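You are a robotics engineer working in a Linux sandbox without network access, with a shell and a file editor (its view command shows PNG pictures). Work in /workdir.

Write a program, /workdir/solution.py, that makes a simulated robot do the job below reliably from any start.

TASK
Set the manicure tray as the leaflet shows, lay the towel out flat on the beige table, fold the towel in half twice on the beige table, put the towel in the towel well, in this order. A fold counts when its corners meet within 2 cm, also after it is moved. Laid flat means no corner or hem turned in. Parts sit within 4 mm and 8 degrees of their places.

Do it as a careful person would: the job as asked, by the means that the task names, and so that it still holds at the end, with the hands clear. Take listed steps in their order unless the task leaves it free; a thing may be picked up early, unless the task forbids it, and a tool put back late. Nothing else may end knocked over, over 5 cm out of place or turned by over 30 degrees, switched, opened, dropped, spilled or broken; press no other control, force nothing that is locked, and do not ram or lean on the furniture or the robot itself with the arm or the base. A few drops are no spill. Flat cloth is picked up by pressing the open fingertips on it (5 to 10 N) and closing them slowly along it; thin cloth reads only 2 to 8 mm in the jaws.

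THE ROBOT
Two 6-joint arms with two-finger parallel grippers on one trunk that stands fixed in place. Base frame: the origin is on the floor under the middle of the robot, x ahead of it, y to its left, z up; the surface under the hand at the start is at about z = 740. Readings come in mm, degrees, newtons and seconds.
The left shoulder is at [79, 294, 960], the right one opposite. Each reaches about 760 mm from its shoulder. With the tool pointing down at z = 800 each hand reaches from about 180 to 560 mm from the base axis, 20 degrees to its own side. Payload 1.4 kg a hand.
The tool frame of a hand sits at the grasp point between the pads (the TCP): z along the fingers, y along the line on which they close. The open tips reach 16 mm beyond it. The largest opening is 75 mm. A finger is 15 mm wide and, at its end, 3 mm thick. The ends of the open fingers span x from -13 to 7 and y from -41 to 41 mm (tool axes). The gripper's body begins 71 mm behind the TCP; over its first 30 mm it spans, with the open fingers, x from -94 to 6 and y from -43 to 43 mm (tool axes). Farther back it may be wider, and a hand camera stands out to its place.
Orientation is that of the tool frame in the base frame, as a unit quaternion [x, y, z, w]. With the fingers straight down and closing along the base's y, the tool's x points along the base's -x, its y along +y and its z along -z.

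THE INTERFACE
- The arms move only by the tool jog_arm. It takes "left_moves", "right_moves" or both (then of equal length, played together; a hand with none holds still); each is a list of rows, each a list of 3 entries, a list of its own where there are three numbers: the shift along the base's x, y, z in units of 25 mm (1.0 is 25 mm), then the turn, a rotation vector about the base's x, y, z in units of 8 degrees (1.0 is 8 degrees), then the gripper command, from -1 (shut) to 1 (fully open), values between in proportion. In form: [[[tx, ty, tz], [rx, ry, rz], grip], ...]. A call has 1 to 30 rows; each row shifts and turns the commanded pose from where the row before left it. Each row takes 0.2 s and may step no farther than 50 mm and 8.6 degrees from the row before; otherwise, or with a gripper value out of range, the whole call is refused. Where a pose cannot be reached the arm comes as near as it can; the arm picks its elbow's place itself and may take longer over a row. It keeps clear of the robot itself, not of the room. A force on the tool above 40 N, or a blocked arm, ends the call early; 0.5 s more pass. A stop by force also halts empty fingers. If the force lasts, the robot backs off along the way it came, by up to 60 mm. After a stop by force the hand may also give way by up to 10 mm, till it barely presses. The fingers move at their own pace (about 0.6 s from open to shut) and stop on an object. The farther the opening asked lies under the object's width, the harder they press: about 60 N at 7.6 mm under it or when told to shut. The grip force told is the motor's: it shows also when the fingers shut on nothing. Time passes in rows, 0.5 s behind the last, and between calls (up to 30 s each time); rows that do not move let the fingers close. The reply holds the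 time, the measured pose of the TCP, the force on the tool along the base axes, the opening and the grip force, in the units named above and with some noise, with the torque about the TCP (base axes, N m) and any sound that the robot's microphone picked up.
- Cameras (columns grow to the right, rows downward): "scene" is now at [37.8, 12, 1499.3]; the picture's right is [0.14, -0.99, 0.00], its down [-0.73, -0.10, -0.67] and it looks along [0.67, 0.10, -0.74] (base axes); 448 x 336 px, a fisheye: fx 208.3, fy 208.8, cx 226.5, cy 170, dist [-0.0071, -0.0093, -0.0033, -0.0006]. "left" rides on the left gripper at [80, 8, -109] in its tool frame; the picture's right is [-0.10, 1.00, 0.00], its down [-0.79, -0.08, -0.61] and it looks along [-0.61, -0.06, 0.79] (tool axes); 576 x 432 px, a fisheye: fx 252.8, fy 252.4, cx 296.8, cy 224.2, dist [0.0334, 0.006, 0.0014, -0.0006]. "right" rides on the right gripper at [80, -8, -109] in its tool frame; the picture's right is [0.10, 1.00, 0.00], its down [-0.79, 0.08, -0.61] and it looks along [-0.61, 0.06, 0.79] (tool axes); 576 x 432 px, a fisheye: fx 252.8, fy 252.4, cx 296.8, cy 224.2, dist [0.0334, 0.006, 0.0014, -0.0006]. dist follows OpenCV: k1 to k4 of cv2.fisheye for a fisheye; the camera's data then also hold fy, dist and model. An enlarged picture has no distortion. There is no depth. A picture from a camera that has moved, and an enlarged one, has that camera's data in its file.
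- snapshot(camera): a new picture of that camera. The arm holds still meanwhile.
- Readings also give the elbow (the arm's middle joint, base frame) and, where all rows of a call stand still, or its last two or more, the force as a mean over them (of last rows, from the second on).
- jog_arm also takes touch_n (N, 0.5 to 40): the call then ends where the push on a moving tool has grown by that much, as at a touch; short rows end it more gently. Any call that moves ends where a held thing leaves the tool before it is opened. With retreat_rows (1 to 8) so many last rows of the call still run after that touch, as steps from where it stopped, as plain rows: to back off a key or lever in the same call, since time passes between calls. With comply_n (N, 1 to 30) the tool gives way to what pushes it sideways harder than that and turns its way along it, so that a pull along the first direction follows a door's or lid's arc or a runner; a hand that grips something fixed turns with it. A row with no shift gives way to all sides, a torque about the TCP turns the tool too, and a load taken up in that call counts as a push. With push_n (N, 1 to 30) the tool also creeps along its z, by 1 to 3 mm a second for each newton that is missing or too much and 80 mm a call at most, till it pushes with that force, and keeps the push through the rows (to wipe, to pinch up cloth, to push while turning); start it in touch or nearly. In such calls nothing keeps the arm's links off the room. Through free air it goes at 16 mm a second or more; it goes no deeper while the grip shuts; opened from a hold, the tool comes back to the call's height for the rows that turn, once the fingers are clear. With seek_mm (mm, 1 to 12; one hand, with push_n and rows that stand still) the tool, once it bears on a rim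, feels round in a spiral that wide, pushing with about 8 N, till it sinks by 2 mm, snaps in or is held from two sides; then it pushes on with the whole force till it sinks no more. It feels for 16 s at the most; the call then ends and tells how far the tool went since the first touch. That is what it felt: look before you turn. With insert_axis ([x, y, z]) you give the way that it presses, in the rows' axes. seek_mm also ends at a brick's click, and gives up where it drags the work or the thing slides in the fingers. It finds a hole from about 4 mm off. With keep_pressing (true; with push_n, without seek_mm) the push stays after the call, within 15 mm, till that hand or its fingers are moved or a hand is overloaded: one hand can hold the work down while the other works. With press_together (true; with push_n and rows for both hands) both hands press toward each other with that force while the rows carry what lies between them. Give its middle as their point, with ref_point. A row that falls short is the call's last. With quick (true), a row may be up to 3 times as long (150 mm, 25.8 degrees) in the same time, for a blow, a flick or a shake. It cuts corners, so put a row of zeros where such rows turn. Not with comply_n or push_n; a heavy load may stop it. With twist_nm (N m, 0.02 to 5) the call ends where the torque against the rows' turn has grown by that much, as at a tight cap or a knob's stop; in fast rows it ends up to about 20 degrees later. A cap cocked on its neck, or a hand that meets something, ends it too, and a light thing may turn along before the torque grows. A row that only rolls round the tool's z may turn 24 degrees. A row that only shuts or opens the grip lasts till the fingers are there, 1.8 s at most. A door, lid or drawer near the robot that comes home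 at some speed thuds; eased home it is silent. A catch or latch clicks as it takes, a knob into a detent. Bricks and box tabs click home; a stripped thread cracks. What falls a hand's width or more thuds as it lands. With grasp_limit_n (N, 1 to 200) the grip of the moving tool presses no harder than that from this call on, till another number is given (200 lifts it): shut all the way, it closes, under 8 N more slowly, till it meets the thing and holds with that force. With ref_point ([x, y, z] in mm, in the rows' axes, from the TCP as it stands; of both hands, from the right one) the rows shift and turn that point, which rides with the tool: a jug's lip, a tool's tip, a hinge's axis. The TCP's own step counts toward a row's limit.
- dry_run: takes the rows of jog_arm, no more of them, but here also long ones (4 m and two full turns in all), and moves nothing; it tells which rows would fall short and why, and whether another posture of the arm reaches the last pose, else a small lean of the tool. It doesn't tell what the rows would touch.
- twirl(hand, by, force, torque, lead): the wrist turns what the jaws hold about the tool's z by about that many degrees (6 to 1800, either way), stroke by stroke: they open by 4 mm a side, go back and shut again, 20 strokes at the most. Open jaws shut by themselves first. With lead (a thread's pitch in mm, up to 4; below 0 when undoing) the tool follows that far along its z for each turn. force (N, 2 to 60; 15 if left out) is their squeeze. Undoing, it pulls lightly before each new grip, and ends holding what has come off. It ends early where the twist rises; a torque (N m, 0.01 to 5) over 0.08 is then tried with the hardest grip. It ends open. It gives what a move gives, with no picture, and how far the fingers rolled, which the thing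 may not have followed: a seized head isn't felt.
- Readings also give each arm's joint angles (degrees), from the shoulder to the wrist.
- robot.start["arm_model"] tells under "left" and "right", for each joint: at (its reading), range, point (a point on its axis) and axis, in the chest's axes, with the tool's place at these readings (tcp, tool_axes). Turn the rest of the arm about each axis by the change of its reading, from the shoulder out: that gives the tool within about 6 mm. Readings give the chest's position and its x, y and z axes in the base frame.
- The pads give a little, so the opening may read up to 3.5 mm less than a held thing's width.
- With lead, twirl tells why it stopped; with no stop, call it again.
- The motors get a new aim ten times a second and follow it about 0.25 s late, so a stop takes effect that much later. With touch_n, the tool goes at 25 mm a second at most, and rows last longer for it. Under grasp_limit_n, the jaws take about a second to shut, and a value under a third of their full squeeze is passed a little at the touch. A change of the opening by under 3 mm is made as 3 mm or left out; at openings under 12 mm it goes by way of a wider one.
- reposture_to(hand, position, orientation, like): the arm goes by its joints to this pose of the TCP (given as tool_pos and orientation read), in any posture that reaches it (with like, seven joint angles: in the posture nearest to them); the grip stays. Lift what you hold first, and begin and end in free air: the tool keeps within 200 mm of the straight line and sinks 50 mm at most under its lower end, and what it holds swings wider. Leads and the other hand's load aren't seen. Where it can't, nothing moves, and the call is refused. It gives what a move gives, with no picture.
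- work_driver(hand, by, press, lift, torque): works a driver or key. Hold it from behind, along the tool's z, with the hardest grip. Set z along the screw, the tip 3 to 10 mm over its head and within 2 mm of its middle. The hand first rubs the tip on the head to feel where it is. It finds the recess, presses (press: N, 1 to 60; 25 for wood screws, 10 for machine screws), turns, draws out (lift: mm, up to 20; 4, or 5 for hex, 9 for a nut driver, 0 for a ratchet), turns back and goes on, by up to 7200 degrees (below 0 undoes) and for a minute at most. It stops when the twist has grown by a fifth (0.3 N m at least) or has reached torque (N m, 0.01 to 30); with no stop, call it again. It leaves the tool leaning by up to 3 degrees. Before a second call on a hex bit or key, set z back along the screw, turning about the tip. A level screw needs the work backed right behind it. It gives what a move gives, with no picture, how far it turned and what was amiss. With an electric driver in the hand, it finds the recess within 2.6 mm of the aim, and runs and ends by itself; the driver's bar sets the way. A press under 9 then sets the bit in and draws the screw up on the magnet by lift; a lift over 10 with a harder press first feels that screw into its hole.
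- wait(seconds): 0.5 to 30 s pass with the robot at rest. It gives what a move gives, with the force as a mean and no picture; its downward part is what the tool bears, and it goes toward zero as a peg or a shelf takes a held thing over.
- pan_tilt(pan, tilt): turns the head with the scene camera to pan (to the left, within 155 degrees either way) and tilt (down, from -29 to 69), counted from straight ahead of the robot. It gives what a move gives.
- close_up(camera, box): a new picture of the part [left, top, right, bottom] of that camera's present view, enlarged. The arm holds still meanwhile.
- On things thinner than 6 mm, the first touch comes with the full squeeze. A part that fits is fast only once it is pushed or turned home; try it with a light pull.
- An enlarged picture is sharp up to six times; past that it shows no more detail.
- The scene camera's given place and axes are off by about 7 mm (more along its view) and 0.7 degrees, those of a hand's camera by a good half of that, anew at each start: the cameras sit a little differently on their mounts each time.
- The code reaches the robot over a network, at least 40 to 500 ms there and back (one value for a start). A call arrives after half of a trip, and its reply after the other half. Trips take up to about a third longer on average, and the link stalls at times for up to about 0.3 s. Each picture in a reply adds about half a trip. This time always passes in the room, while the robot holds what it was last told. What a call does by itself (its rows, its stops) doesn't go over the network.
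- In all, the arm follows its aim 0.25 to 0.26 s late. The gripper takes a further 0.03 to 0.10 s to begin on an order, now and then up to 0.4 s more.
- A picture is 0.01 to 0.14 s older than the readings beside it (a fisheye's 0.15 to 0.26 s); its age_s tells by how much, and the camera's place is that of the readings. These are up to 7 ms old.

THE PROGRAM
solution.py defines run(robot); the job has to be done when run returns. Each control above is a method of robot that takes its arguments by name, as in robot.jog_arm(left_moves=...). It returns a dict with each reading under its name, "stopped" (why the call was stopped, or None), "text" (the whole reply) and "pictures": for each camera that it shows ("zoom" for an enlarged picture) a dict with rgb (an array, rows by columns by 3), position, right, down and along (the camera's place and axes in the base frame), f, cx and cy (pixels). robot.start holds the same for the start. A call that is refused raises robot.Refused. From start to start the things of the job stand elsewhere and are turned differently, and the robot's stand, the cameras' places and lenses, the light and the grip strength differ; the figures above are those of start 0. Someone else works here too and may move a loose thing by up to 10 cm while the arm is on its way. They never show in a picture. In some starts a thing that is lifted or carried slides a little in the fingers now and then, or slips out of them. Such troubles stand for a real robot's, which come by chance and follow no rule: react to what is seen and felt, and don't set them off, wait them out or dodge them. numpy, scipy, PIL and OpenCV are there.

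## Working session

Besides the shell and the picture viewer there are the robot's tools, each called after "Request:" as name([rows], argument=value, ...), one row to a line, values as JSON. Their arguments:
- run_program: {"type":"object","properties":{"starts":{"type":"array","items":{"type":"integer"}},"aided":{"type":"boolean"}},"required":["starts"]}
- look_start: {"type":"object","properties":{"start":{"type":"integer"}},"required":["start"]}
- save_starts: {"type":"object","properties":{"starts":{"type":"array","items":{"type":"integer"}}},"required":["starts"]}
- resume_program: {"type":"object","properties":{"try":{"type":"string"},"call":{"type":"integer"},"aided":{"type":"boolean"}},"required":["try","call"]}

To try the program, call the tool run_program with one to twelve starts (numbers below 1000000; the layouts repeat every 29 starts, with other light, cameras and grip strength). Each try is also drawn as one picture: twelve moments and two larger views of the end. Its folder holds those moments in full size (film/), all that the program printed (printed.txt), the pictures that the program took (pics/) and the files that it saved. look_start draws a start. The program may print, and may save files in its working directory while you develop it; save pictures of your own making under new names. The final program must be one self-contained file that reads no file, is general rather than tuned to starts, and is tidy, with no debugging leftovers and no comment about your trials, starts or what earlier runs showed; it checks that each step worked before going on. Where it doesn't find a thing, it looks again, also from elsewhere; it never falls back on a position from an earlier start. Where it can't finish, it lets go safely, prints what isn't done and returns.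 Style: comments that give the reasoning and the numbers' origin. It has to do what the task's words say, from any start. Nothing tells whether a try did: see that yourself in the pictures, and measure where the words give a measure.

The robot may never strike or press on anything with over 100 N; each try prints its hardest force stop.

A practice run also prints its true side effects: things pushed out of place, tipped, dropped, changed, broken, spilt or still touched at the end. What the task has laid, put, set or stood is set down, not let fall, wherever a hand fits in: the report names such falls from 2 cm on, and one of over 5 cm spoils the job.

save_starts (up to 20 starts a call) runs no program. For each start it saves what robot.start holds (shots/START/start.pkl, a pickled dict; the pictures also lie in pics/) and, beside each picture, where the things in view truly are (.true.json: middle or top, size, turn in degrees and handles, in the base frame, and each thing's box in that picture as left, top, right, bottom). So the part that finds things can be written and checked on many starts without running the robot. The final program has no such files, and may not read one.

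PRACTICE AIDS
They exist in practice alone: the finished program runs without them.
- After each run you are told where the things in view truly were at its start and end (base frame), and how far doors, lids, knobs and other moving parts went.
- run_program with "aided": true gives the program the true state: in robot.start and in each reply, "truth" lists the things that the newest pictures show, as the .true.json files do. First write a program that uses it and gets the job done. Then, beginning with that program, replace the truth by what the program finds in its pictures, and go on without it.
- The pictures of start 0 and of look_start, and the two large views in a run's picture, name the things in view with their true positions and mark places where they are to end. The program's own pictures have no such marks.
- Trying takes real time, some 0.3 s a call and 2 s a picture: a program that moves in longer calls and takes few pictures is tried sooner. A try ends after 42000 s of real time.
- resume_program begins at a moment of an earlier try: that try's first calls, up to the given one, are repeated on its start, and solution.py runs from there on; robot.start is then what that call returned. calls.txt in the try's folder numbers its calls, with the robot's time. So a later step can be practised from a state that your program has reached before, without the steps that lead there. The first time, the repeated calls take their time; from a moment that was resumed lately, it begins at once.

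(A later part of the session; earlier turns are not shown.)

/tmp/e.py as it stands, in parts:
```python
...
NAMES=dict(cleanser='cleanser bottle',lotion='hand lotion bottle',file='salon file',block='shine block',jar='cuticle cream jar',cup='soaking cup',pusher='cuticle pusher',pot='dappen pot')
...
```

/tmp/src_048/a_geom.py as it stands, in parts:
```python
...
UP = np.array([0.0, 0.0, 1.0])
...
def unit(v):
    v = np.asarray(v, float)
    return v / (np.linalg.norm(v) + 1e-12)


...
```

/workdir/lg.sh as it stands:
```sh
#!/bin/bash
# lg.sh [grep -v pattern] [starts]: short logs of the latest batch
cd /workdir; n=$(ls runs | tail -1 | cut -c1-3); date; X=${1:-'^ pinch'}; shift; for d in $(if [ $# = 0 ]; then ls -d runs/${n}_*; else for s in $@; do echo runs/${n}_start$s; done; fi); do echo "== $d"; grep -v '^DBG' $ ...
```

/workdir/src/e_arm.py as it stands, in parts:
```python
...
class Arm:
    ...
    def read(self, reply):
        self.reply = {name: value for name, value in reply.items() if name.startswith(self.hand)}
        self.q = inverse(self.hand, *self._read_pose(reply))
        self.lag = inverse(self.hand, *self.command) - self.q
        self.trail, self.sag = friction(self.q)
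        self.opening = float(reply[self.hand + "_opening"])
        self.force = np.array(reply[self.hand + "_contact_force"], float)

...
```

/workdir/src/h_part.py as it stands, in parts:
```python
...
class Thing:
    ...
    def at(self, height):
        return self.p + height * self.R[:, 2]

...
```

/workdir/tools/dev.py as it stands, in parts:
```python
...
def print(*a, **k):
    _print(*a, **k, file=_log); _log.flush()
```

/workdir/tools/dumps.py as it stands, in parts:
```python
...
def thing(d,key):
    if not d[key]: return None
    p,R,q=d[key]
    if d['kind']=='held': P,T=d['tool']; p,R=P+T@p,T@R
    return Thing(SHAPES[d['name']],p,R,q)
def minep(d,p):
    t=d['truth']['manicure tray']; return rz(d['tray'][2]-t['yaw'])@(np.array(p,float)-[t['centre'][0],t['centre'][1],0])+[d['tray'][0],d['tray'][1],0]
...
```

```bash
cd /workdir && W=130 ./lg.sh '^  (look|grip|tray|rise)|^  lower True|^  in' 10 13 16 19 20 25 27 | uniq -c | sed 's/^ *1 //' | awk '/lower False/{n++; if(n>2)next} !/lower False/{n=0} {print}'
```

```text
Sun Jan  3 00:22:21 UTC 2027
== runs/050_start10
lotion t 25 right cost 6 lean 30 width 37/55 
  lower False [-1.4  2.4  4.3] [-1. -1.  8.]
  held op 33.9 foot [ 3.7  0.2 -2.7] turn [-0.2  4.7  0.1] 
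cleanser t 105 right cost 72 lean 105 width 31/49 STOP90
 found cleanser [-76,-332,2] tilt 71/90 q 0.16
 found cleanser [1,1,-1] tilt 90/90 q 0.58
cleanser t 203 right cost 42 lean -45 width 31/49 STOP0
cleanser t 258 right cost 10 lean 30 width 31/49 
block t 311 right cost 19 lean 29 width 25/43 
  lower False [2.2 1.2 4.5] [ 1. -1.  7.]
  held op 20.2 foot [ 2.9 -0.1 -2.5] turn [0.2 4.  0. ] 
file t 378 right cost 35 lean 29 width 16/34 
  held op 15.3 foot [-2.1 -1.4  0.4] turn [ 1.2 -2.  -0.5] 
  lower False [2.2 1.7 5.7] [ 2.  1. 10.]
  held op 15.2 foot [ 2.4  0.6 -1.6] turn [-0.2  1.8  0.4] 
cup t 440 right cost 10 lean 30 width 49/67 
 found file [149,-89,-5] tilt 10/5 q 0.12
 found file [-2,0,6] tilt 8/5 q 0.41
  head {'lot': 0.42,'cle': 0.35,'blo': 0.09,'fil': 0.03,'cup': 0.79}
file t 534 right cost 32 lean 23 width 16/34 
  held op 15.6 foot [ 3.1 -0.6  0.5] turn [ 0.8  3.5 -0.3] 
  lower False [-2.1 -0.4  6.6] [ 3.  1. 12.]
  lower False [-0.7  0.2  9.3] [ 2.  1. 10.]
  held op 15.5 foot [ 3.1  0.2 -0.6] turn [-0.1  2.9  0.1] 
  lower False [-1.9  0.8  5.6] [ 0.  1. 10.]
  lower False [0.1 0.8 6.2] [0. 0. 9.]
  held op 15.5 foot [ 4.   0.  -1.4] turn [0.1 3.7 0.1] 
jar t 639 right cost 20 lean 42 width 42/60 
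pot t 693 right cost 27 lean 52 width 31/49 
pusher t 746 right cost 7 lean 15 width 12/30 
Tray: the pusher looks different from each side
pusher t 767 right cost 10 lean 15 width 12/30 
Tray: the pusher looks different from each side
pusher t 789 right cost 15 lean 0 width 12/30 
Tray: the pusher looks different from each side
CAP
PARTS t 812 [('pusher',[-133.0,-221.0,4.0],0)]
== runs/050_start13
lotion t 29 right cost 5 lean 30 width 37/55 
  lower False [-2.1  0.5  5.7] [ 0. -0. 10.]
  held op 34.6 foot [ 2.1  0.3 -1.4] turn [-0.2  2.5  0.1] 
cleanser t 103 right cost 17 lean 41 width 31/49 
  held op 28.9 foot [1.9 0.1 2. ] turn [-0.1  0.   0.1] 
file t 169 right cost 34 lean 30 width 16/34 
  held op 15.2 foot [-2.8 -0.4  1.3] turn [ 0.2 -2.1 -0.2] 
block t 229 right cost 33 lean 62 width 25/43 STOP0
 found block None
 found block [0,1,0] tilt 1/0 q 0.51
block t 341 right cost 5 lean 14 width 25/43 
  held op 20.5 foot [-0.2  0.4  3.3] turn [-0.3 -0.8  0.1] 
  lower False [ 3.3 -0.8  4.1] [ 1. -0.  9.]
  lower False [14.1 -0.7  8.1] [ 2. -1.  8.]
  held op 20.5 foot [ 37.2  -0.6 -31.7] turn [-0.8 43.  -1. ] 
  lower False [ 4.  -0.6  6.6] [-0.  2. 10.]
 found file [-2,3,18] tilt 0/7 q 0.29
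 found file [2,-1,0] tilt 1/7 q 0.31
  head {'lot': 0.27,'cle': 0.57,'blo': 0.54,'fil': 0.28}
file t 513 right cost 7 lean 15 width 4/34 
  held op 3.0 foot [1.5 1.2 2.7] turn [-0.3  0.  -0.1] 
  lower False [ 8.3  1.1 12.8] [ 1. -1. 15.]
  held op 3.0 foot [ 2.3  0.9 -0.4] turn [-0.3  2.   0.5] 
  lower False [10.1  0.2 10.4] [ 0.  0. 14.]
 found file [216,22,0] tilt 90/90 q 0.14
 found file [0,1,0] tilt 91/90 q 0.56
  head {'lot': 0.25,'cle': 0.57,'blo': 0.52,'fil': 0.03}
file t 641 right cost 130 lean 105 width 16/34 STOP90
file t 702 right cost 86 lean -45 width 16/34 
Tray: the hand cannot get at the file
file t 724 right cost 106 lean 75 width 16/34 STOP90
file t 789 right cost 94 lean -45 width 16/34 
Tray: the hand cannot get at the file
CAP
PARTS t 811 [('file',[92.0,181.0,-53.0],90),('cup',[-12.0,-242.0,2.0],0),('jar',[-145.0,-163.0,-2.0],16),('pot',[90.0,-341.0,-6.0]
== runs/050_start16
lotion t 29 right cost 16 lean 42 width 37/55 
cleanser t 95 right cost 60 lean 120 width 31/49 STOP90
cleanser t 164 right cost 29 lean 62 width 31/49 
block t 228 right cost 21 lean 29 width 25/43 
  lower False [3.  1.9 4. ] [-1. -1.  8.]
  lower False [10.6  4.   9.7] [ 1. -1.  6.]
  held op 20.1 foot [ 16.3  -0.2 -17.8] turn [ 0.2 22.4  0.1] 
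  lower False [3.  2.8 7.1] [-1. -1.  7.]
  lower False [3.7 1.  6.7] [-0. -0.  7.]
file t 359 right cost 36 lean 29 width 16/34 
  held op 15.2 foot [-3.2 -0.4  2.1] turn [ 0.4 -3.  -0.3] 
  lower False [6.2 0.8 5.4] [2. 1. 9.]
  held op 15.2 foot [ 3.4  0.  -2.3] turn [-0.   2.2 -0. ] 
  lower False [5.6 1.3 5.1] [3. 1. 8.]
  held op 15.2 foot [ 17.   -0.  -12.7] turn [-0.1 13.9 -0.1] 
  lower False [2.3 1.1 6.6] [-1. -0.  9.]
  held op 15.2 foot [ 3.8 -0.1 -3.7] turn [ 0.1  3.8 -0. ] 
cup t 457 right cost 12 lean 30 width 49/67 
jar t 520 right cost 17 lean 42 width 42/60 
Tray: the jar looks different from each side
jar t 549 right cost 21 lean 42 width 42/60 
Tray: the jar looks different from each side
jar t 578 right cost 20 lean 30 width 42/60 
pot t 639 right cost 29 lean 52 width 31/49 
pusher t 704 right cost 7 lean 15 width 12/30 
Tray: the pusher looks different from each side
pusher t 730 right cost 10 lean 15 width 12/30 
Tray: the pusher looks different from each side
pusher t 757 right cost 14 lean -0 width 12/30 
Tray: the pusher looks different from each side
pusher t 785 right cost 13 lean 15 width 12/30 
Tray: the pusher looks different from each side
CAP
PARTS t 812 [('pusher',[-121.0,-207.0,4.0],0)]
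== runs/050_start19
lotion t 39 right cost 15 lean 42 width 37/55 
cleanser t 136 right cost 12 lean 29 width 31/49 
block t 217 right cost 20 lean 29 width 25/43 
  lower False [10.2 -0.7 11.2] [-2. -3.  8.]
  held op 19.8 foot [ 13.4  -0.3 -14.7] turn [ 0.5 21.2 -0.1] 
file t 315 right cost 13 lean 30 width 4/34 
  lower False [-2.3 -0.6  5.2] [ 5.  1. 12.]
cup t 418 right cost 11 lean 30 width 49/67 
jar t 503 right cost 18 lean 42 width 42/60 
pot t 583 right cost 28 lean 52 width 31/49 
pusher t 664 right cost 7 lean 15 width 12/30 
Tray: the pusher looks different from each side
pusher t 703 right cost 10 lean 15 width 12/30 
Tray: the pusher looks different from each side
pusher t 741 right cost 14 lean 0 width 12/30 
Tray: the pusher looks different from each side
pusher t 782 right cost 11 lean 15 width 12/30 
Tray: the pusher looks different from each side
CAP
PARTS t 822 [('pusher',[-103.0,-168.0,4.0],0)]
== runs/050_start20
 found lotion [1,-1,0] tilt 0/0 q 0.37
lotion t 24 right cost 10 lean 30 width 37/55 
cleanser t 96 right cost 10 lean 29 width 31/49 
file t 151 right cost 9 lean 15 width 4/34 
block t 203 right cost 45 lean -45 width 25/43 STOP0
  held op 20.2 foot [2.  0.  3.1] turn [0.1 2.6 0.1] 
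block t 260 right cost 8 lean 15 width 25/43 
  lower False [ 1.  12.3  6.8] [-2.  0.  7.]
  lower False [-0.2  8.4  4.9] [-4. -1.  7.]
  held op 20.2 foot [ 24.9  -0.1 -22.1] turn [ 0.  32.6  0.3] 
  lower False [-0.8  2.8  6.5] [-1.  1. 10.]
  lower False [0.  1.6 6.5] [-0.  0.  9.]
  held op 20.2 foot [ 0.6  0.1 -2.6] turn [-0.1  2.1 -0. ] 
  lower False [0.3 1.5 6.3] [-0. -0.  8.]
  held op 20.2 foot [ 0.8  0.2 -2.4] turn [-0.2  2.   0.1] 
  lower False [0.4 0.9 6.7] [ 2. -0.  8.]
  held op 20.2 foot [ 0.9  0.1 -2.6] turn [-0.2  2.2  0.1] 
  lower False [0.3 3.4 6.6] [ 2. -0.  7.]
  held op 20.2 foot [ 4.3 -0.2 -5.7] turn [-0.6  3.1 -0.2] 
  lower False [ 3.6 -4.8  6.3] [-2. -3. 10.]
  lower False [2.4 0.7 7.4] [-7.  2.  7.]
Tray: the block does not go down into its place
  lower False [2.6 0.9 5. ] [-1. -3.  8.]
  lower False [1.4 0.8 4.1] [1. 2. 7.]
  held op 20.2 foot [0. 0. 0.] turn [0. 0. 0.] SAME
cup t 524 right cost 15 lean -15 width 49/67 
jar t 582 right cost 16 lean 30 width 42/60 
pot t 630 right cost 26 lean 52 width 31/49 
 found file [-6,0,17] tilt 0/5 q 0.16
 found file [0,1,4] tilt 8/5 q 0.39
  head {'lot': 0.21,'cle': 0.15,'blo': 0.43,'fil': 0.25,'cup': 0.78,'jar': 0.25,'pot': 0.63}
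file t 721 right cost 10 lean 16 width 4/34 
  held op 2.9 foot [-11.2   1.3  34.3] turn [-0.4 -9.1  0.2] 
 found file [169,-95,-14] tilt 11/31 q 0.11
 found file [1,2,2] tilt 30/31 q 0.43
  head {'lot': 0.21,'cle': 0.15,'blo': 0.27,'fil': 0.07,'cup': 0.79,'jar': 0.25,'pot': 0.63}
file t 808 right cost 39 lean 30 width 4/34 
Tray: the hand cannot get at the file
CAP
PARTS t 820 [('block',[0.0,2.0,0.0],176),('file',[1.0,21.0,8.0],31),('pusher',[-136.0,-159.0,4.0],0)]
== runs/050_start25
lotion t 31 right cost 8 lean 30 width 37/55 
Tray: the lotion looks different from each side
lotion t 62 right cost 15 lean 30 width 37/55 
  lower False [-1.4  2.   4.2] [0. 1. 7.]
  held op 34.6 foot [ 3.8  0.4 -2.7] turn [-0.3  4.5  0.2] 
cleanser t 153 right cost 34 lean 52 width 31/49 
block t 223 right cost 47 lean 62 width 25/43 
  lower False [2.  2.6 5. ] [-9. -4.  6.]
file t 318 right cost 73 lean 61 width 16/34 STOP90
file t 385 right cost 90 lean 75 width 16/34 
Tray: the hand cannot get at the file
file t 412 right cost 106 lean 75 width 16/34 STOP90
file t 478 right cost 92 lean 75 width 16/34 
Tray: the hand cannot get at the file
file t 502 right cost 120 lean 90 width 16/34 STOP90
file t 569 right cost 95 lean 75 width 16/34 
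Tray: the hand cannot get at the file
file t 593 right cost 121 lean 75 width 16/34 STOP90
file t 673 right cost 104 lean 75 width 16/34 
Tray: the jaws did not close on the file
file t 719 right cost 115 lean 75 width 16/34 
  lower False [1.5 0.7 5. ] [-12.  -6.  10.]
  STOP the arm stopped: stopped in row 7 (right hand): the held thing left the tool; the commanded pose is now the measured one [(
Tray: the arm stopped: stopped in row 7 (right hand): the held thing left the tool; the commanded pose is now the measured one
CAP
PARTS t 811 [('block',[1.0,-1.0,-0.0],180),('file',[-0.0,66.0,-44.0],106),('cup',[-135.0,-484.0,-6.0],0),('jar',[-128.0,-287.0,2.0
== runs/050_start27
lotion t 24 right cost 6 lean 30 width 37/55 
  held op 34.2 foot [2.3 0.1 2.9] turn [-0.1  0.5  0.1] 
block t 82 right cost 12 lean 15 width 25/43 
  lower False [ 8.6 -2.1  9.4] [ 1. -2. 10.]
  held op 20.5 foot [9.6 0.3 1.5] turn [-0.2  7.2 -1.4] 
  lower False [ 5.6 -0.9  4.1] [ 1. -1.  7.]
  held op 20.5 foot [  8.5  -0.  -10.7] turn [-0.1 12.2 -0.1] 
  lower False [ 7.1 -1.8  9. ] [ 1. -1.  8.]
  held op 20.5 foot [ 10.9  -0.6 -19.4] turn [ 0.5 19.  -0.2] 
cleanser t 185 right cost 92 lean 105 width 31/49 STOP90
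  held op 29.3 foot [ 2.9  0.1 -2.1] turn [-0.1  1.9 -0.2] 
 found cleanser [-83,-320,21] tilt 10/90 q 0.11
 found cleanser [2,0,0] tilt 92/90 q 0.61
file t 282 right cost 31 lean 29 width 16/34 
  held op 15.2 foot [-2.4  0.6  1.9] turn [-0.3 -2.2  0.2] 
cup t 333 left cost 38 lean 42 width 49/67 
 found file [413,-92,-6] tilt 0/5 q 0.16
 found file [-2,0,18] tilt 1/5 q 0.28
  head {'lot': 0.35,'blo': 0.66,'fil': 0.13,'cup': 0.52}
jar t 427 right cost 9 lean 29 width 42/60 
 found file [414,-87,-6] tilt 0/1 q 0.16
 found file [-6,-2,18] tilt 1/1 q 0.38
file t 522 right cost 11 lean 15 width 4/34 
  lower False [ 4.6  0.  12.6] [ 1.  2. 14.]
  lower False [-3.5 -0.8  8.3] [-0.  3. 14.]
Tray: the file does not go down into its place
  lower False [0.4 0.1 7.2] [ 0. -0. 13.]
  lower False [-2.7 -0.7  7.8] [-2. -1. 10.]
CAP
PARTS t 966 [('cleanser',[105.0,188.0,-27.0],90),('pot',[-84.0,-405.0,-6.0],0),('pusher',[63.0,-293.0,4.0],0)]
```

```bash
cd /workdir && cat > /tmp/he.py <<'E'
exec(open('/workdir/tools/dumps.py').read())
np.set_printoptions(precision=1,suppress=True)
for name in sys.argv[1:]:
  print('==',name)
  for r in sorted(glob.glob('runs/%s_start*'%os.environ.get('B','050'))):
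    fs=sorted(glob.glob(r+'/r*_%s.pkl'%name)); fs=[f for f in fs if '_held_' in f][:int(os.environ.get('N',3))]; out=[]
    for f in fs:
        d=pickle.load(open(f,'rb')); d.update(kind='held',name=name); P,T=d['tool']; t=d['truth'][NAMES[name]]; c=minep(d,t['centre']); ah=unit(at(-T[:,0],0))
        for key in ('guess','found') if f==fs[0] else ('found',):
            g=thing(d,key); e=g.middle-c; out.append('%s (%.0f %.0f %.0f) tilt %.0f/%d'%(key[0],e@ah,e@np.cross(UP,ah),e[2],g.tilt,t['tilt']))
    print(r.split('start')[1],' | '.join(out))
E
python /tmp/he.py block file lotion; sed -n 1,30p src/d_tray.py; grep -A12 "^pusher" runs/050_start16/log.txt | head -24
```

```text
== block
0 g (3 -1 -2) tilt 1/1 | f (4 -1 -1) tilt 1/1 | f (2 2 -1) tilt 1/1 | f (4 1 -2) tilt 2/5
1 g (3 2 -1) tilt 1/0 | f (4 3 -3) tilt 1/0 | f (5 1 -2) tilt 1/0 | f (4 0 -9) tilt 12/18
10 g (2 -1 -1) tilt 0/0 | f (3 -0 -1) tilt 1/0 | f (4 -0 -1) tilt 1/1 | f (5 -0 0) tilt 4/3
13 g (-1 0 -1) tilt 0/0 | f (0 0 -1) tilt 1/0 | f (4 0 -2) tilt 1/1 | f (4 1 -2) tilt 0/1
16 g (-1 -2 -2) tilt 1/1 | f (0 -1 -2) tilt 1/1 | f (2 -1 -1) tilt 1/1 | f (5 -1 -1) tilt 2/6
19 g (4 -0 0) tilt 0/0 | f (6 0 0) tilt 1/0 | f (3 0 0) tilt 1/1 | f (7 1 -0) tilt 22/14
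20 g (5 -0 -0) tilt 89/91 | f (6 0 0) tilt 90/91 | f (1 -0 -7) tilt 2/177 | f (1 0 -7) tilt 0/179
25 g (2 -4 -1) tilt 90/90 | f (1 -3 -1) tilt 88/90 | f (2 1 -1) tilt 2/177 | f (2 2 -0) tilt 1/176
27 g (2 -1 -2) tilt 1/0 | f (3 -1 -3) tilt 1/0 | f (1 0 -2) tilt 0/0 | f (3 1 -11) tilt 7/14
3 g (3 -0 1) tilt 1/0 | f (4 1 2) tilt 1/0 | f (5 -1 -2) tilt 48/49 | f (5 -1 -2) tilt 47/49
5 g (2 3 -1) tilt 0/1 | f (4 3 -0) tilt 1/1 | f (4 1 0) tilt 1/0 | f (7 1 -1) tilt 23/17
7 g (2 1 -1) tilt 1/0 | f (3 2 -0) tilt 0/0 | f (4 1 -1) tilt 1/2 | f (6 1 -1) tilt 1/5
== file
0 g (2 -0 -2) tilt 0/0 | f (2 -0 1) tilt 1/0 | f (3 0 1) tilt 0/1 | f (20 1 1) tilt 28/0
1 g (2 0 0) tilt 1/1 | f (2 1 1) tilt 2/1 | f (5 4 -1) tilt 5/7 | f (5 4 -3) tilt 3/4
10 g (3 -0 -0) tilt 0/2 | f (3 -0 0) tilt 2/2 | f (2 1 -0) tilt 0/0 | f (4 -0 1) tilt 2/4
13 g (-1 1 -1) tilt 0/2 | f (0 1 -0) tilt 2/2 | f (3 -0 -0) tilt 0/0 | f (3 -0 -1) tilt 0/0
16 g (-0 -0 0) tilt 0/2 | f (1 -0 0) tilt 3/2 | f (-0 -1 -1) tilt 0/1 | f (5 -0 -1) tilt 3/10
19 g (3 -1 -2) tilt 0/0 | f (2 -1 -1) tilt 1/0 | f (2 -1 0) tilt 0/1 | f (4 -0 0) tilt 0/1
20 g (1 -0 0) tilt 0/0 | f (2 0 1) tilt 0/0 | f (2 -1 1) tilt 0/0 | f (1 -0 1) tilt 0/0
25 g (1 1 1) tilt 0/3 | f (2 2 1) tilt 1/3 | f (1 1 -1) tilt 89/88 | f (0 1 -2) tilt 90/88
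27 g (-2 -2 -0) tilt 0/2 | f (-1 -2 -1) tilt 2/2 | f (0 1 1) tilt 0/0 | f (0 2 0) tilt 1/1
3 g (2 1 -0) tilt 0/1 | f (3 1 2) tilt 1/1 | f (4 2 2) tilt 0/1 | f (5 2 -1) tilt 1/4
5 g (-1 3 -1) tilt 1/1 | f (-0 3 -1) tilt 1/1 | f (3 1 1) tilt 0/0 | f (2 2 0) tilt 0/0
7 g (3 -2 0) tilt 1/1 | f (3 -1 -0) tilt 1/1 | f (3 1 0) tilt 0/0 | f (3 1 -1) tilt 3/1
== lotion
0 g (3 1 0) tilt 78/78 | f (3 2 -0) tilt 77/78 | f (2 2 -1) tilt 90/90 | f (1 2 -2) tilt 90/91
1 g (0 3 10) tilt 90/90 | f (1 4 -1) tilt 90/90 | f (2 1 -1) tilt 90/91 | f (3 1 -1) tilt 90/91
10 g (1 -0 -0) tilt 2/1 | f (1 1 0) tilt 2/1 | f (2 1 1) tilt 1/1 | f (2 1 1) tilt 6/6
13 g (2 1 -0) tilt 2/1 | f (3 2 -1) tilt 2/1 | f (3 1 -1) tilt 1/1 | f (4 0 -1) tilt 4/3
16 g (-2 -2 -1) tilt 0/0 | f (-1 -1 -1) tilt 0/0 | f (1 -0 1) tilt 1/1 | f (1 -0 -1) tilt 1/1
19 g (1 -5 -1) tilt 1/0 | f (1 -4 -1) tilt 0/0 | f (0 1 1) tilt 1/1 | f (1 0 0) tilt 0/0
20 g (3 -1 1) tilt 1/1 | f (3 -1 0) tilt 1/1 | f (3 -1 1) tilt 1/1 | f (3 -1 0) tilt 0/1
25 g (5 2 1) tilt 1/1 | f (5 3 1) tilt 2/1 | f (1 1 -1) tilt 1/0 | f (1 2 -1) tilt 5/4
27 g (-1 1 1) tilt 1/1 | f (-0 1 -0) tilt 2/1 | f (-0 1 -1) tilt 1/0 | f (1 2 -1) tilt 0/2
3 g (2 3 -0) tilt 1/1 | f (3 4 0) tilt 1/1 | f (2 0 -0) tilt 1/1 | f (1 0 -1) tilt 0/0
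5 g (3 2 -1) tilt 2/2 | f (5 3 -1) tilt 2/2 | f (3 2 -0) tilt 1/0 | f (3 2 -0) tilt 2/2
7 g (4 1 1) tilt 2/1 | f (4 1 1) tilt 2/1 | f (7 -0 0) tilt 1/0 | f (7 -0 -0) tilt 0/1


# The tray in its own axes (origin on the table under its middle, the holes
# toward +y), measured in rectified close-ups: x, y, half width, half length
# (None for a round hole). Which part goes where is the leaflet's "from above".
TRAY_HALF = np.array([115.0, 155.0])
TRAY_TOP, TRAY_FLOOR = 24.0, 6.0
HOLE_DEPTH = TRAY_TOP - TRAY_FLOOR
WELL_CENTRE, WELL_HALF = np.array([0.0, -62.0]), np.array([109.0, 87.0])
HOLES = {
    "lotion": (-82.0, 122.0, 19.0, None), "cleanser": (-18.0, 122.0, 16.0, None),
    "block": (38.0, 122.0, 13.7, 13.7), "file": (90.0, 122.0, 9.2, 3.2),
    "cup": (-76.0, 60.0, 24.5, None), "jar": (-10.0, 60.0, 21.0, None),
    "pot": (46.0, 60.0, 14.8, None), "pusher": (94.0, 60.0, 7.0, None)}


def outline(x, y, a, b, gap=4.0):
    """Points on a circle or a rectangle, with their outward directions."""
    if b is None:
        t = np.linspace(0, 2 * np.pi, int(2 * np.pi * a / gap) + 6, endpoint=False)
        n = np.stack([np.cos(t), np.sin(t)], 1)
        return np.array([x, y]) + a * n, n
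    pts, out = [], []
    for nx, ny in ((1, 0), (-1, 0), (0, 1), (0, -1)):
        half = b if nx else a
        k = int(2 * half / gap) + 1
        s = (np.arange(k) + 0.5) / k * 2 * (half - 1) - (half - 1)
        pts.append(np.array([x + nx * a, y + ny * b]) + s[:, None] * [abs(ny), abs(nx)])
        out.append(np.tile([nx, ny], (k, 1)))
    return np.vstack(pts), np.vstack(out).astype(float)
pusher t 704 call 615 right cost 7 lean 15 width 12/30 
  look [0. 0. 0.] tilt 0 q 0.53
  look [ 0.7 -0.7  0. ] tilt 0 q 0.54
  look [ 0.  -0.3 -0.1] tilt 0 q 0.57
Tray: the pusher looks different from each side
pusher t 730 call 649 right cost 10 lean 15 width 12/30 
  look [-0.6  1.   0.1] tilt 0 q 0.53
  look [ 0.6 -0.6  0. ] tilt 0 q 0.51
  look [ 0.3 -0.5 -0.1] tilt 0 q 0.59
Tray: the pusher looks different from each side
pusher t 757 call 683 right cost 14 lean -0 width 12/30 
  look [-2.2  1.2  0. ] tilt 0 q 0.59
  look [-0.7  0.   0. ] tilt 0 q 0.56
  look [0.4 0.  0. ] tilt 0 q 0.54
Tray: the pusher looks different from each side
pusher t 785 call 717 right cost 13 lean 15 width 12/30 
  look [ 1.7 -0.1  0.1] tilt 0 q 0.52
  look [ 0.9 -0.5 -0.1] tilt 0 q 0.54
  look [ 0.4 -0.8 -0.1] tilt 0 q 0.58
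Tray: the pusher looks different from each side
CAP
PARTS t 812 [('pusher', [-121.0, -207.0, 4.0], 0)]
```

```bash
cd /workdir && for s in 0 7 16 19 27; do echo == $s; awk '/^block/{p=1;n++} /^(file|cleanser|cup)/{p=0} p&&n==1' runs/050_start$s/log.txt | grep -v "look\|grip\|rise" | head -12 | cut -c1-100; done; echo; cat runs/050_start*/log.txt | awk '/^[a-z]+ t [0-9]/{name=$1; k=0; stop=($0~/STOP/)} /^  lower/{k++; if(k<=2 && !stop) print name,k,$0}' | sed 's/\[ */[/; s/  */ /g' | sort -s -k1,2 | awk '{key=$1" "$2; if(key!=last){printf "\n%s: ",key; last=key}; sub(/.*lower /,""); sub(/\] \[.*/,"]"); sub(/True /,""); sub(/False /,"F"); printf "%s ",$0}'
```

```text
== 0
block t 281 call 271 right cost 15 lean 30 width 25/43 
  lower False [3.1 0.5 4.3] [-3. -0.  6.]
  lower True [4.1 0.2 2. ] [3. 1. 7.]
  lower False [ 8.5  1.6 10.7] [ 1. -1.  8.]
  held op 20.2 foot [ 14.   -0.5 -14.3] turn [ 0.4 19.4 -0. ] 
  lower False [1.8 1.8 6.2] [-1. -2.  8.]
  lower True [1.5 1.8 2.4] [-0. -0.  3.]
  lower True [1.7 1.4 2.5] [-1. -0.  4.]
  in [2.7 2.  1.8] 0.0
== 7
block t 190 call 142 right cost 9 lean 30 width 25/43 
  held op 20.3 foot [-0.2  0.1  3.6] turn [ 0.1 -1.   0.1] 
  lower False [2.  2.1 4.5] [-0.  0.  7.]
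  lower True [1.7 0.4 2.3] [ 1. -1.  8.]
  lower False [10.6  5.2  8.8] [ 1. -0.  7.]
  held op 20.3 foot [ 18.6  -0.2 -20. ] turn [ 0.3 24.5  0.3] 
  lower False [3.1 4.5 5.2] [-0. -2.  7.]
  lower False [3.2 1.5 5.3] [ 0. -0.  7.]
  held op 20.3 foot [-0.   0.5 -2.5] turn [0.4 1.8 0.6] 
  lower False [2.9 1.5 5.5] [1. 0. 7.]
  held op 20.3 foot [ 0.3  0.2 -2.6] turn [0.5 2.1 0.5] 
  lower False [2.6 3.  8. ] [1. 1. 7.]
== 16
block t 228 call 188 right cost 21 lean 29 width 25/43 
  lower False [3.  1.9 4. ] [-1. -1.  8.]
  lower True [3.4 1.6 2.8] [2. 1. 7.]
  lower False [10.6  4.   9.7] [ 1. -1.  6.]
  held op 20.1 foot [ 16.3  -0.2 -17.8] turn [ 0.2 22.4  0.1] 
  lower False [3.  2.8 7.1] [-1. -1.  7.]
  lower False [3.7 1.  6.7] [-0. -0.  7.]
  lower True [ 0.8 -0.2 -0.6] [2. 1. 2.]
  lower True [1.4 0.2 2.9] [-5. -4.  6.]
  in [7.7 2.1 1.9] 0.0
== 19
block t 217 call 147 right cost 20 lean 29 width 25/43 
  lower True [ 4.2 -0.2  3.1] [-1.  0.  7.]
  lower False [10.2 -0.7 11.2] [-2. -3.  8.]
  held op 19.8 foot [ 13.4  -0.3 -14.7] turn [ 0.5 21.2 -0.1] 
  lower True [-0.3 -2.3  1. ] [0. 0. 4.]
  lower True [ 0.1 -0.9  2.9] [ 0. -0.  4.]
  in [ 4.2 -1.5  2.2] 0.0
== 27
block t 82 call 83 right cost 12 lean 15 width 25/43 
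  lower True [ 1.7 -1.1  3.2] [ 1. -1.  8.]
  lower False [ 8.6 -2.1  9.4] [ 1. -2. 10.]
  held op 20.5 foot [9.6 0.3 1.5] turn [-0.2  7.2 -1.4] 
  lower True [ 0.7 -0.1  2.4] [-0.  0.  3.]
  lower False [ 5.6 -0.9  4.1] [ 1. -1.  7.]
  held op 20.5 foot [  8.5  -0.  -10.7] turn [-0.1 12.2 -0.1] 
  lower True [-0.6 -0.2  2.1] [ 0. -2.  3.]
  lower False [ 7.1 -1.8  9. ] [ 1. -1.  8.]
  held op 20.5 foot [ 10.9  -0.6 -19.4] turn [ 0.5 19.  -0.2] 
  lower True [0.7 0.1 2. ] [ 1. -0.  2.]
  lower True [0.6 0.3 3. ] [-1. -2.  5.]


block 1: F[3.1 0.5 4.3] [-0.5 9. -0.6] F[2.2 1.2 4.5] F[3.3 -0.8 4.1] F[3. 1.9 4. ] [4.2 -0.2 3.1] [0.8 -0.5 3.3] F[2. 2.6 5. ] [1.7 -1.1 3.2] [-1.6 -0.1 0.9] F[1.8 1.3 4.8] [3.7 -1.4 3.9] F[2. 2.1 4.5] [-1. 1.2 1.4] 
block 2: [4.1 0.2 2. ] F[0. 13. 5.6] [-1.2 0.8 2. ] [1.5 -1.4 3.7] [3.4 1.6 2.8] F[10.2 -0.7 11.2] F[1. 12.3 6.8] [-0.3 1.2 1.3] F[8.6 -2.1 9.4] [-1.4 -1.1 0.1] [-0.8 -0.2 -1.9] F[12.7 -3.5 9.4] [1.7 0.4 2.3] [-0.6 0.7 1.9] 
cleanser 1: [-0.2 0.1 -1.4] [-1. 0.1 0.1] [-0.1 0.9 1.3] [0.7 -0.4 1.6] [-0.5 0.6 1.4] [0.5 1. 0.7] [-0.1 0.5 1.4] [-1.5 0.5 -5.6] [0.3 0.7 1.2] [-1.1 0.2 1.2] [-0.4 0.1 1.6] 
cleanser 2: [0.3 -0. 2.4] [-1.3 0.4 1.6] [-0.6 1.1 2.5] [0.7 -0.4 2. ] [0.1 0.7 2.4] [0.5 0.2 1.6] [0.6 0.7 2.2] [-0.5 1.3 3. ] [-0. 0.7 1.1] [-1.3 0.1 1.1] [0.3 0.6 2.9] 
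cup 1: [-1. -0.1 1.3] [-1. -0.5 0.9] [-0.7 -0.7 1.2] [-1.8 0.2 1.9] [-1.3 -0.8 0.7] [-2.2 -0.2 -0.5] [-1.5 -0.5 1.5] [0.5 -0.4 -0.1] [-0.9 -0.1 1.5] 
cup 2: [-1.1 -0.1 2.7] [-1.1 -0.6 2.8] [-0.8 -0.2 2.8] [-0.5 -0.5 1.4] [-1.3 -1.3 2. ] [-0.9 1.4 2.4] [-1.7 -0.7 1.9] [-0.4 -0.7 0.6] [-0.9 0.3 2.1] 
file 1: [-0.6 0.8 -1. ] F[14.8 -7.4 15.6] [-0.6 0.2 1.7] F[2.2 1.7 5.7] F[-2.1 -0.4 6.6] [-0.1 0.5 2. ] [-1.1 -0.3 3.4] F[6.2 0.8 5.4] F[-2.3 -0.6 5.2] [-1.2 0.6 -0.7] [-1.4 -0.6 -1.9] [0.6 -1.1 2.8] [-0.6 0.5 2. ] [-0.2 0.1 1.7] F[4.6 0. 12.6] [-0.6 -0.6 3.9] [0.2 -0.3 0.7] F[-2.3 -1.1 5.5] 
file 2: [-0.6 0.8 0.9] F[16.3 -2.8 14.4] F[0.4 1.8 5.8] [0.9 0.2 -0.6] [-1.4 -0.2 3.2] [-0.3 0.5 1.8] F[8.3 1.1 12.8] F[5.6 1.3 5.1] [-1.4 -2.3 -2. ] [-0.2 0.2 2.5] [-0.6 0.4 -0.5] [-0.1 -0.4 -1. ] [-0.8 -0.1 1.7] [-3.1 -0.7 0.1] [5.5 -2.1 -2.6] [-0. 0.3 1.3] [-3.3 -1.3 -7.9] 
jar 1: [-0.4 0.2 1.6] [0.1 2.1 1.2] [0.4 0.6 1.6] [1.1 0.7 0.6] [0.2 0.9 2. ] [-1.6 0.2 1.1] [1.2 1.6 -0.7] [0.6 0.2 0.5] F[-1.9 -0.4 5.7] 
jar 2: F[-1.2 -0.3 10.1] [0.5 1.3 2.6] [0.2 0.7 2.1] [0.7 1. 2. ] [0.5 1. 2.8] [-2. -0.1 0.4] [1.3 1.4 -0.2] [0.2 -0.7 2.6] [-1.6 0.6 -2.9] 
lotion 1: [0. 0.9 0.5] [-0.9 -0.3 0.6] F[-1.4 2.4 4.3] F[-2.1 0.5 5.7] [-0. 1.5 0.9] [1.1 2.4 -1.8] [-0.7 1.5 0.3] F[-1.4 2. 4.2] [-0. 1.3 0.7] [0.4 1. 2.1] F[-1.8 -1. 6.5] [-0.1 1.5 -1.2] 
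lotion 2: [0.1 0.8 1.7] [-0.6 0.3 2.2] [-2.4 -0.7 -1.2] [-1.7 -0.9 -1.3] [0.1 1.5 1.2] [1.5 1.6 1.2] [-0.5 0.7 1.1] [-1.3 -1.3 -1.5] [0.6 0.9 1.8] [0.4 0.1 2. ] [-1.7 0.4 -2.4] [0.1 0.7 0.6] 
pot 1: [0.3 -0.1 -1.4] [0.1 -1.2 -1.7] [0. -0.4 2.4] [-0.6 -1. 0.9] [0.6 0. 2. ] [-0.3 -0.1 0. ] [-0.7 0.1 2.4] 
pot 2: [0.5 -0.2 0.4] [0.5 -1.5 0.6] [1.2 0.7 1.9] [-0.3 -0.8 2.6] [0.4 -0.1 1.7] [0.3 -0.1 1. ] [-1.1 0.6 2.4] 
pusher 1: [-0. 0.5 1.5] 
pusher 2: [-0.4 0.2 2.7] 
```

```bash
cd /workdir && awk '/^file/{p=1} p' runs/050_start1/log.txt | head -34 | cut -c1-120 | tail -14; ls runs/050_start1/r*file* | xargs -n1 basename | tr '\n' ' '; SZ=300 python tools/dumps.py 5 $(ls runs/050_start1/r*_held_file.pkl | sed -n '1,3p;9,20p')
```

```text
  lower False [ 7.5  0.3 10.8] [ 6.  5. 16.]
  lower False [ 4.1  0.9 13.2] [7. 3. 7.]
  held op 3.5 foot [-15.6   1.   15.8] turn [ 1.  -5.1 -0.8] 
  tray n 94 share 0.53 [-2.7  2.1  0.3]
Tray: a pose on the way is out of reach
Tray: the board is not in view
Tray: the board is not in view
Tray: the board is not in view
Tray: the board is not in view
Tray: the board is not in view
Tray: the board is not in view
Tray: the board is not in view
 found file [-4, 1, 2] tilt 86/85 q 0.50
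 found cup [-7, 4, -1] tilt 83/90 q 0.33
r029_pick_file.pkl r030_pick_file.pkl r031_pick_file.pkl r032_held_file.pkl r033_held_file.pkl r034_held_file.pkl r035_held_file.pkl r036_held_file.pkl r037_held_file.pkl r038_held_file.pkl r039_held_file.pkl r040_held_file.pkl r041_held_file.pkl r044_pick_file.pkl r045_held_file.pkl r046_held_file.pkl r047_held_file.pkl r050_pick_file.pkl r051_held_file.pkl r052_held_file.pkl r053_held_file.pkl r054_held_file.pkl r055_held_file.pkl 
```

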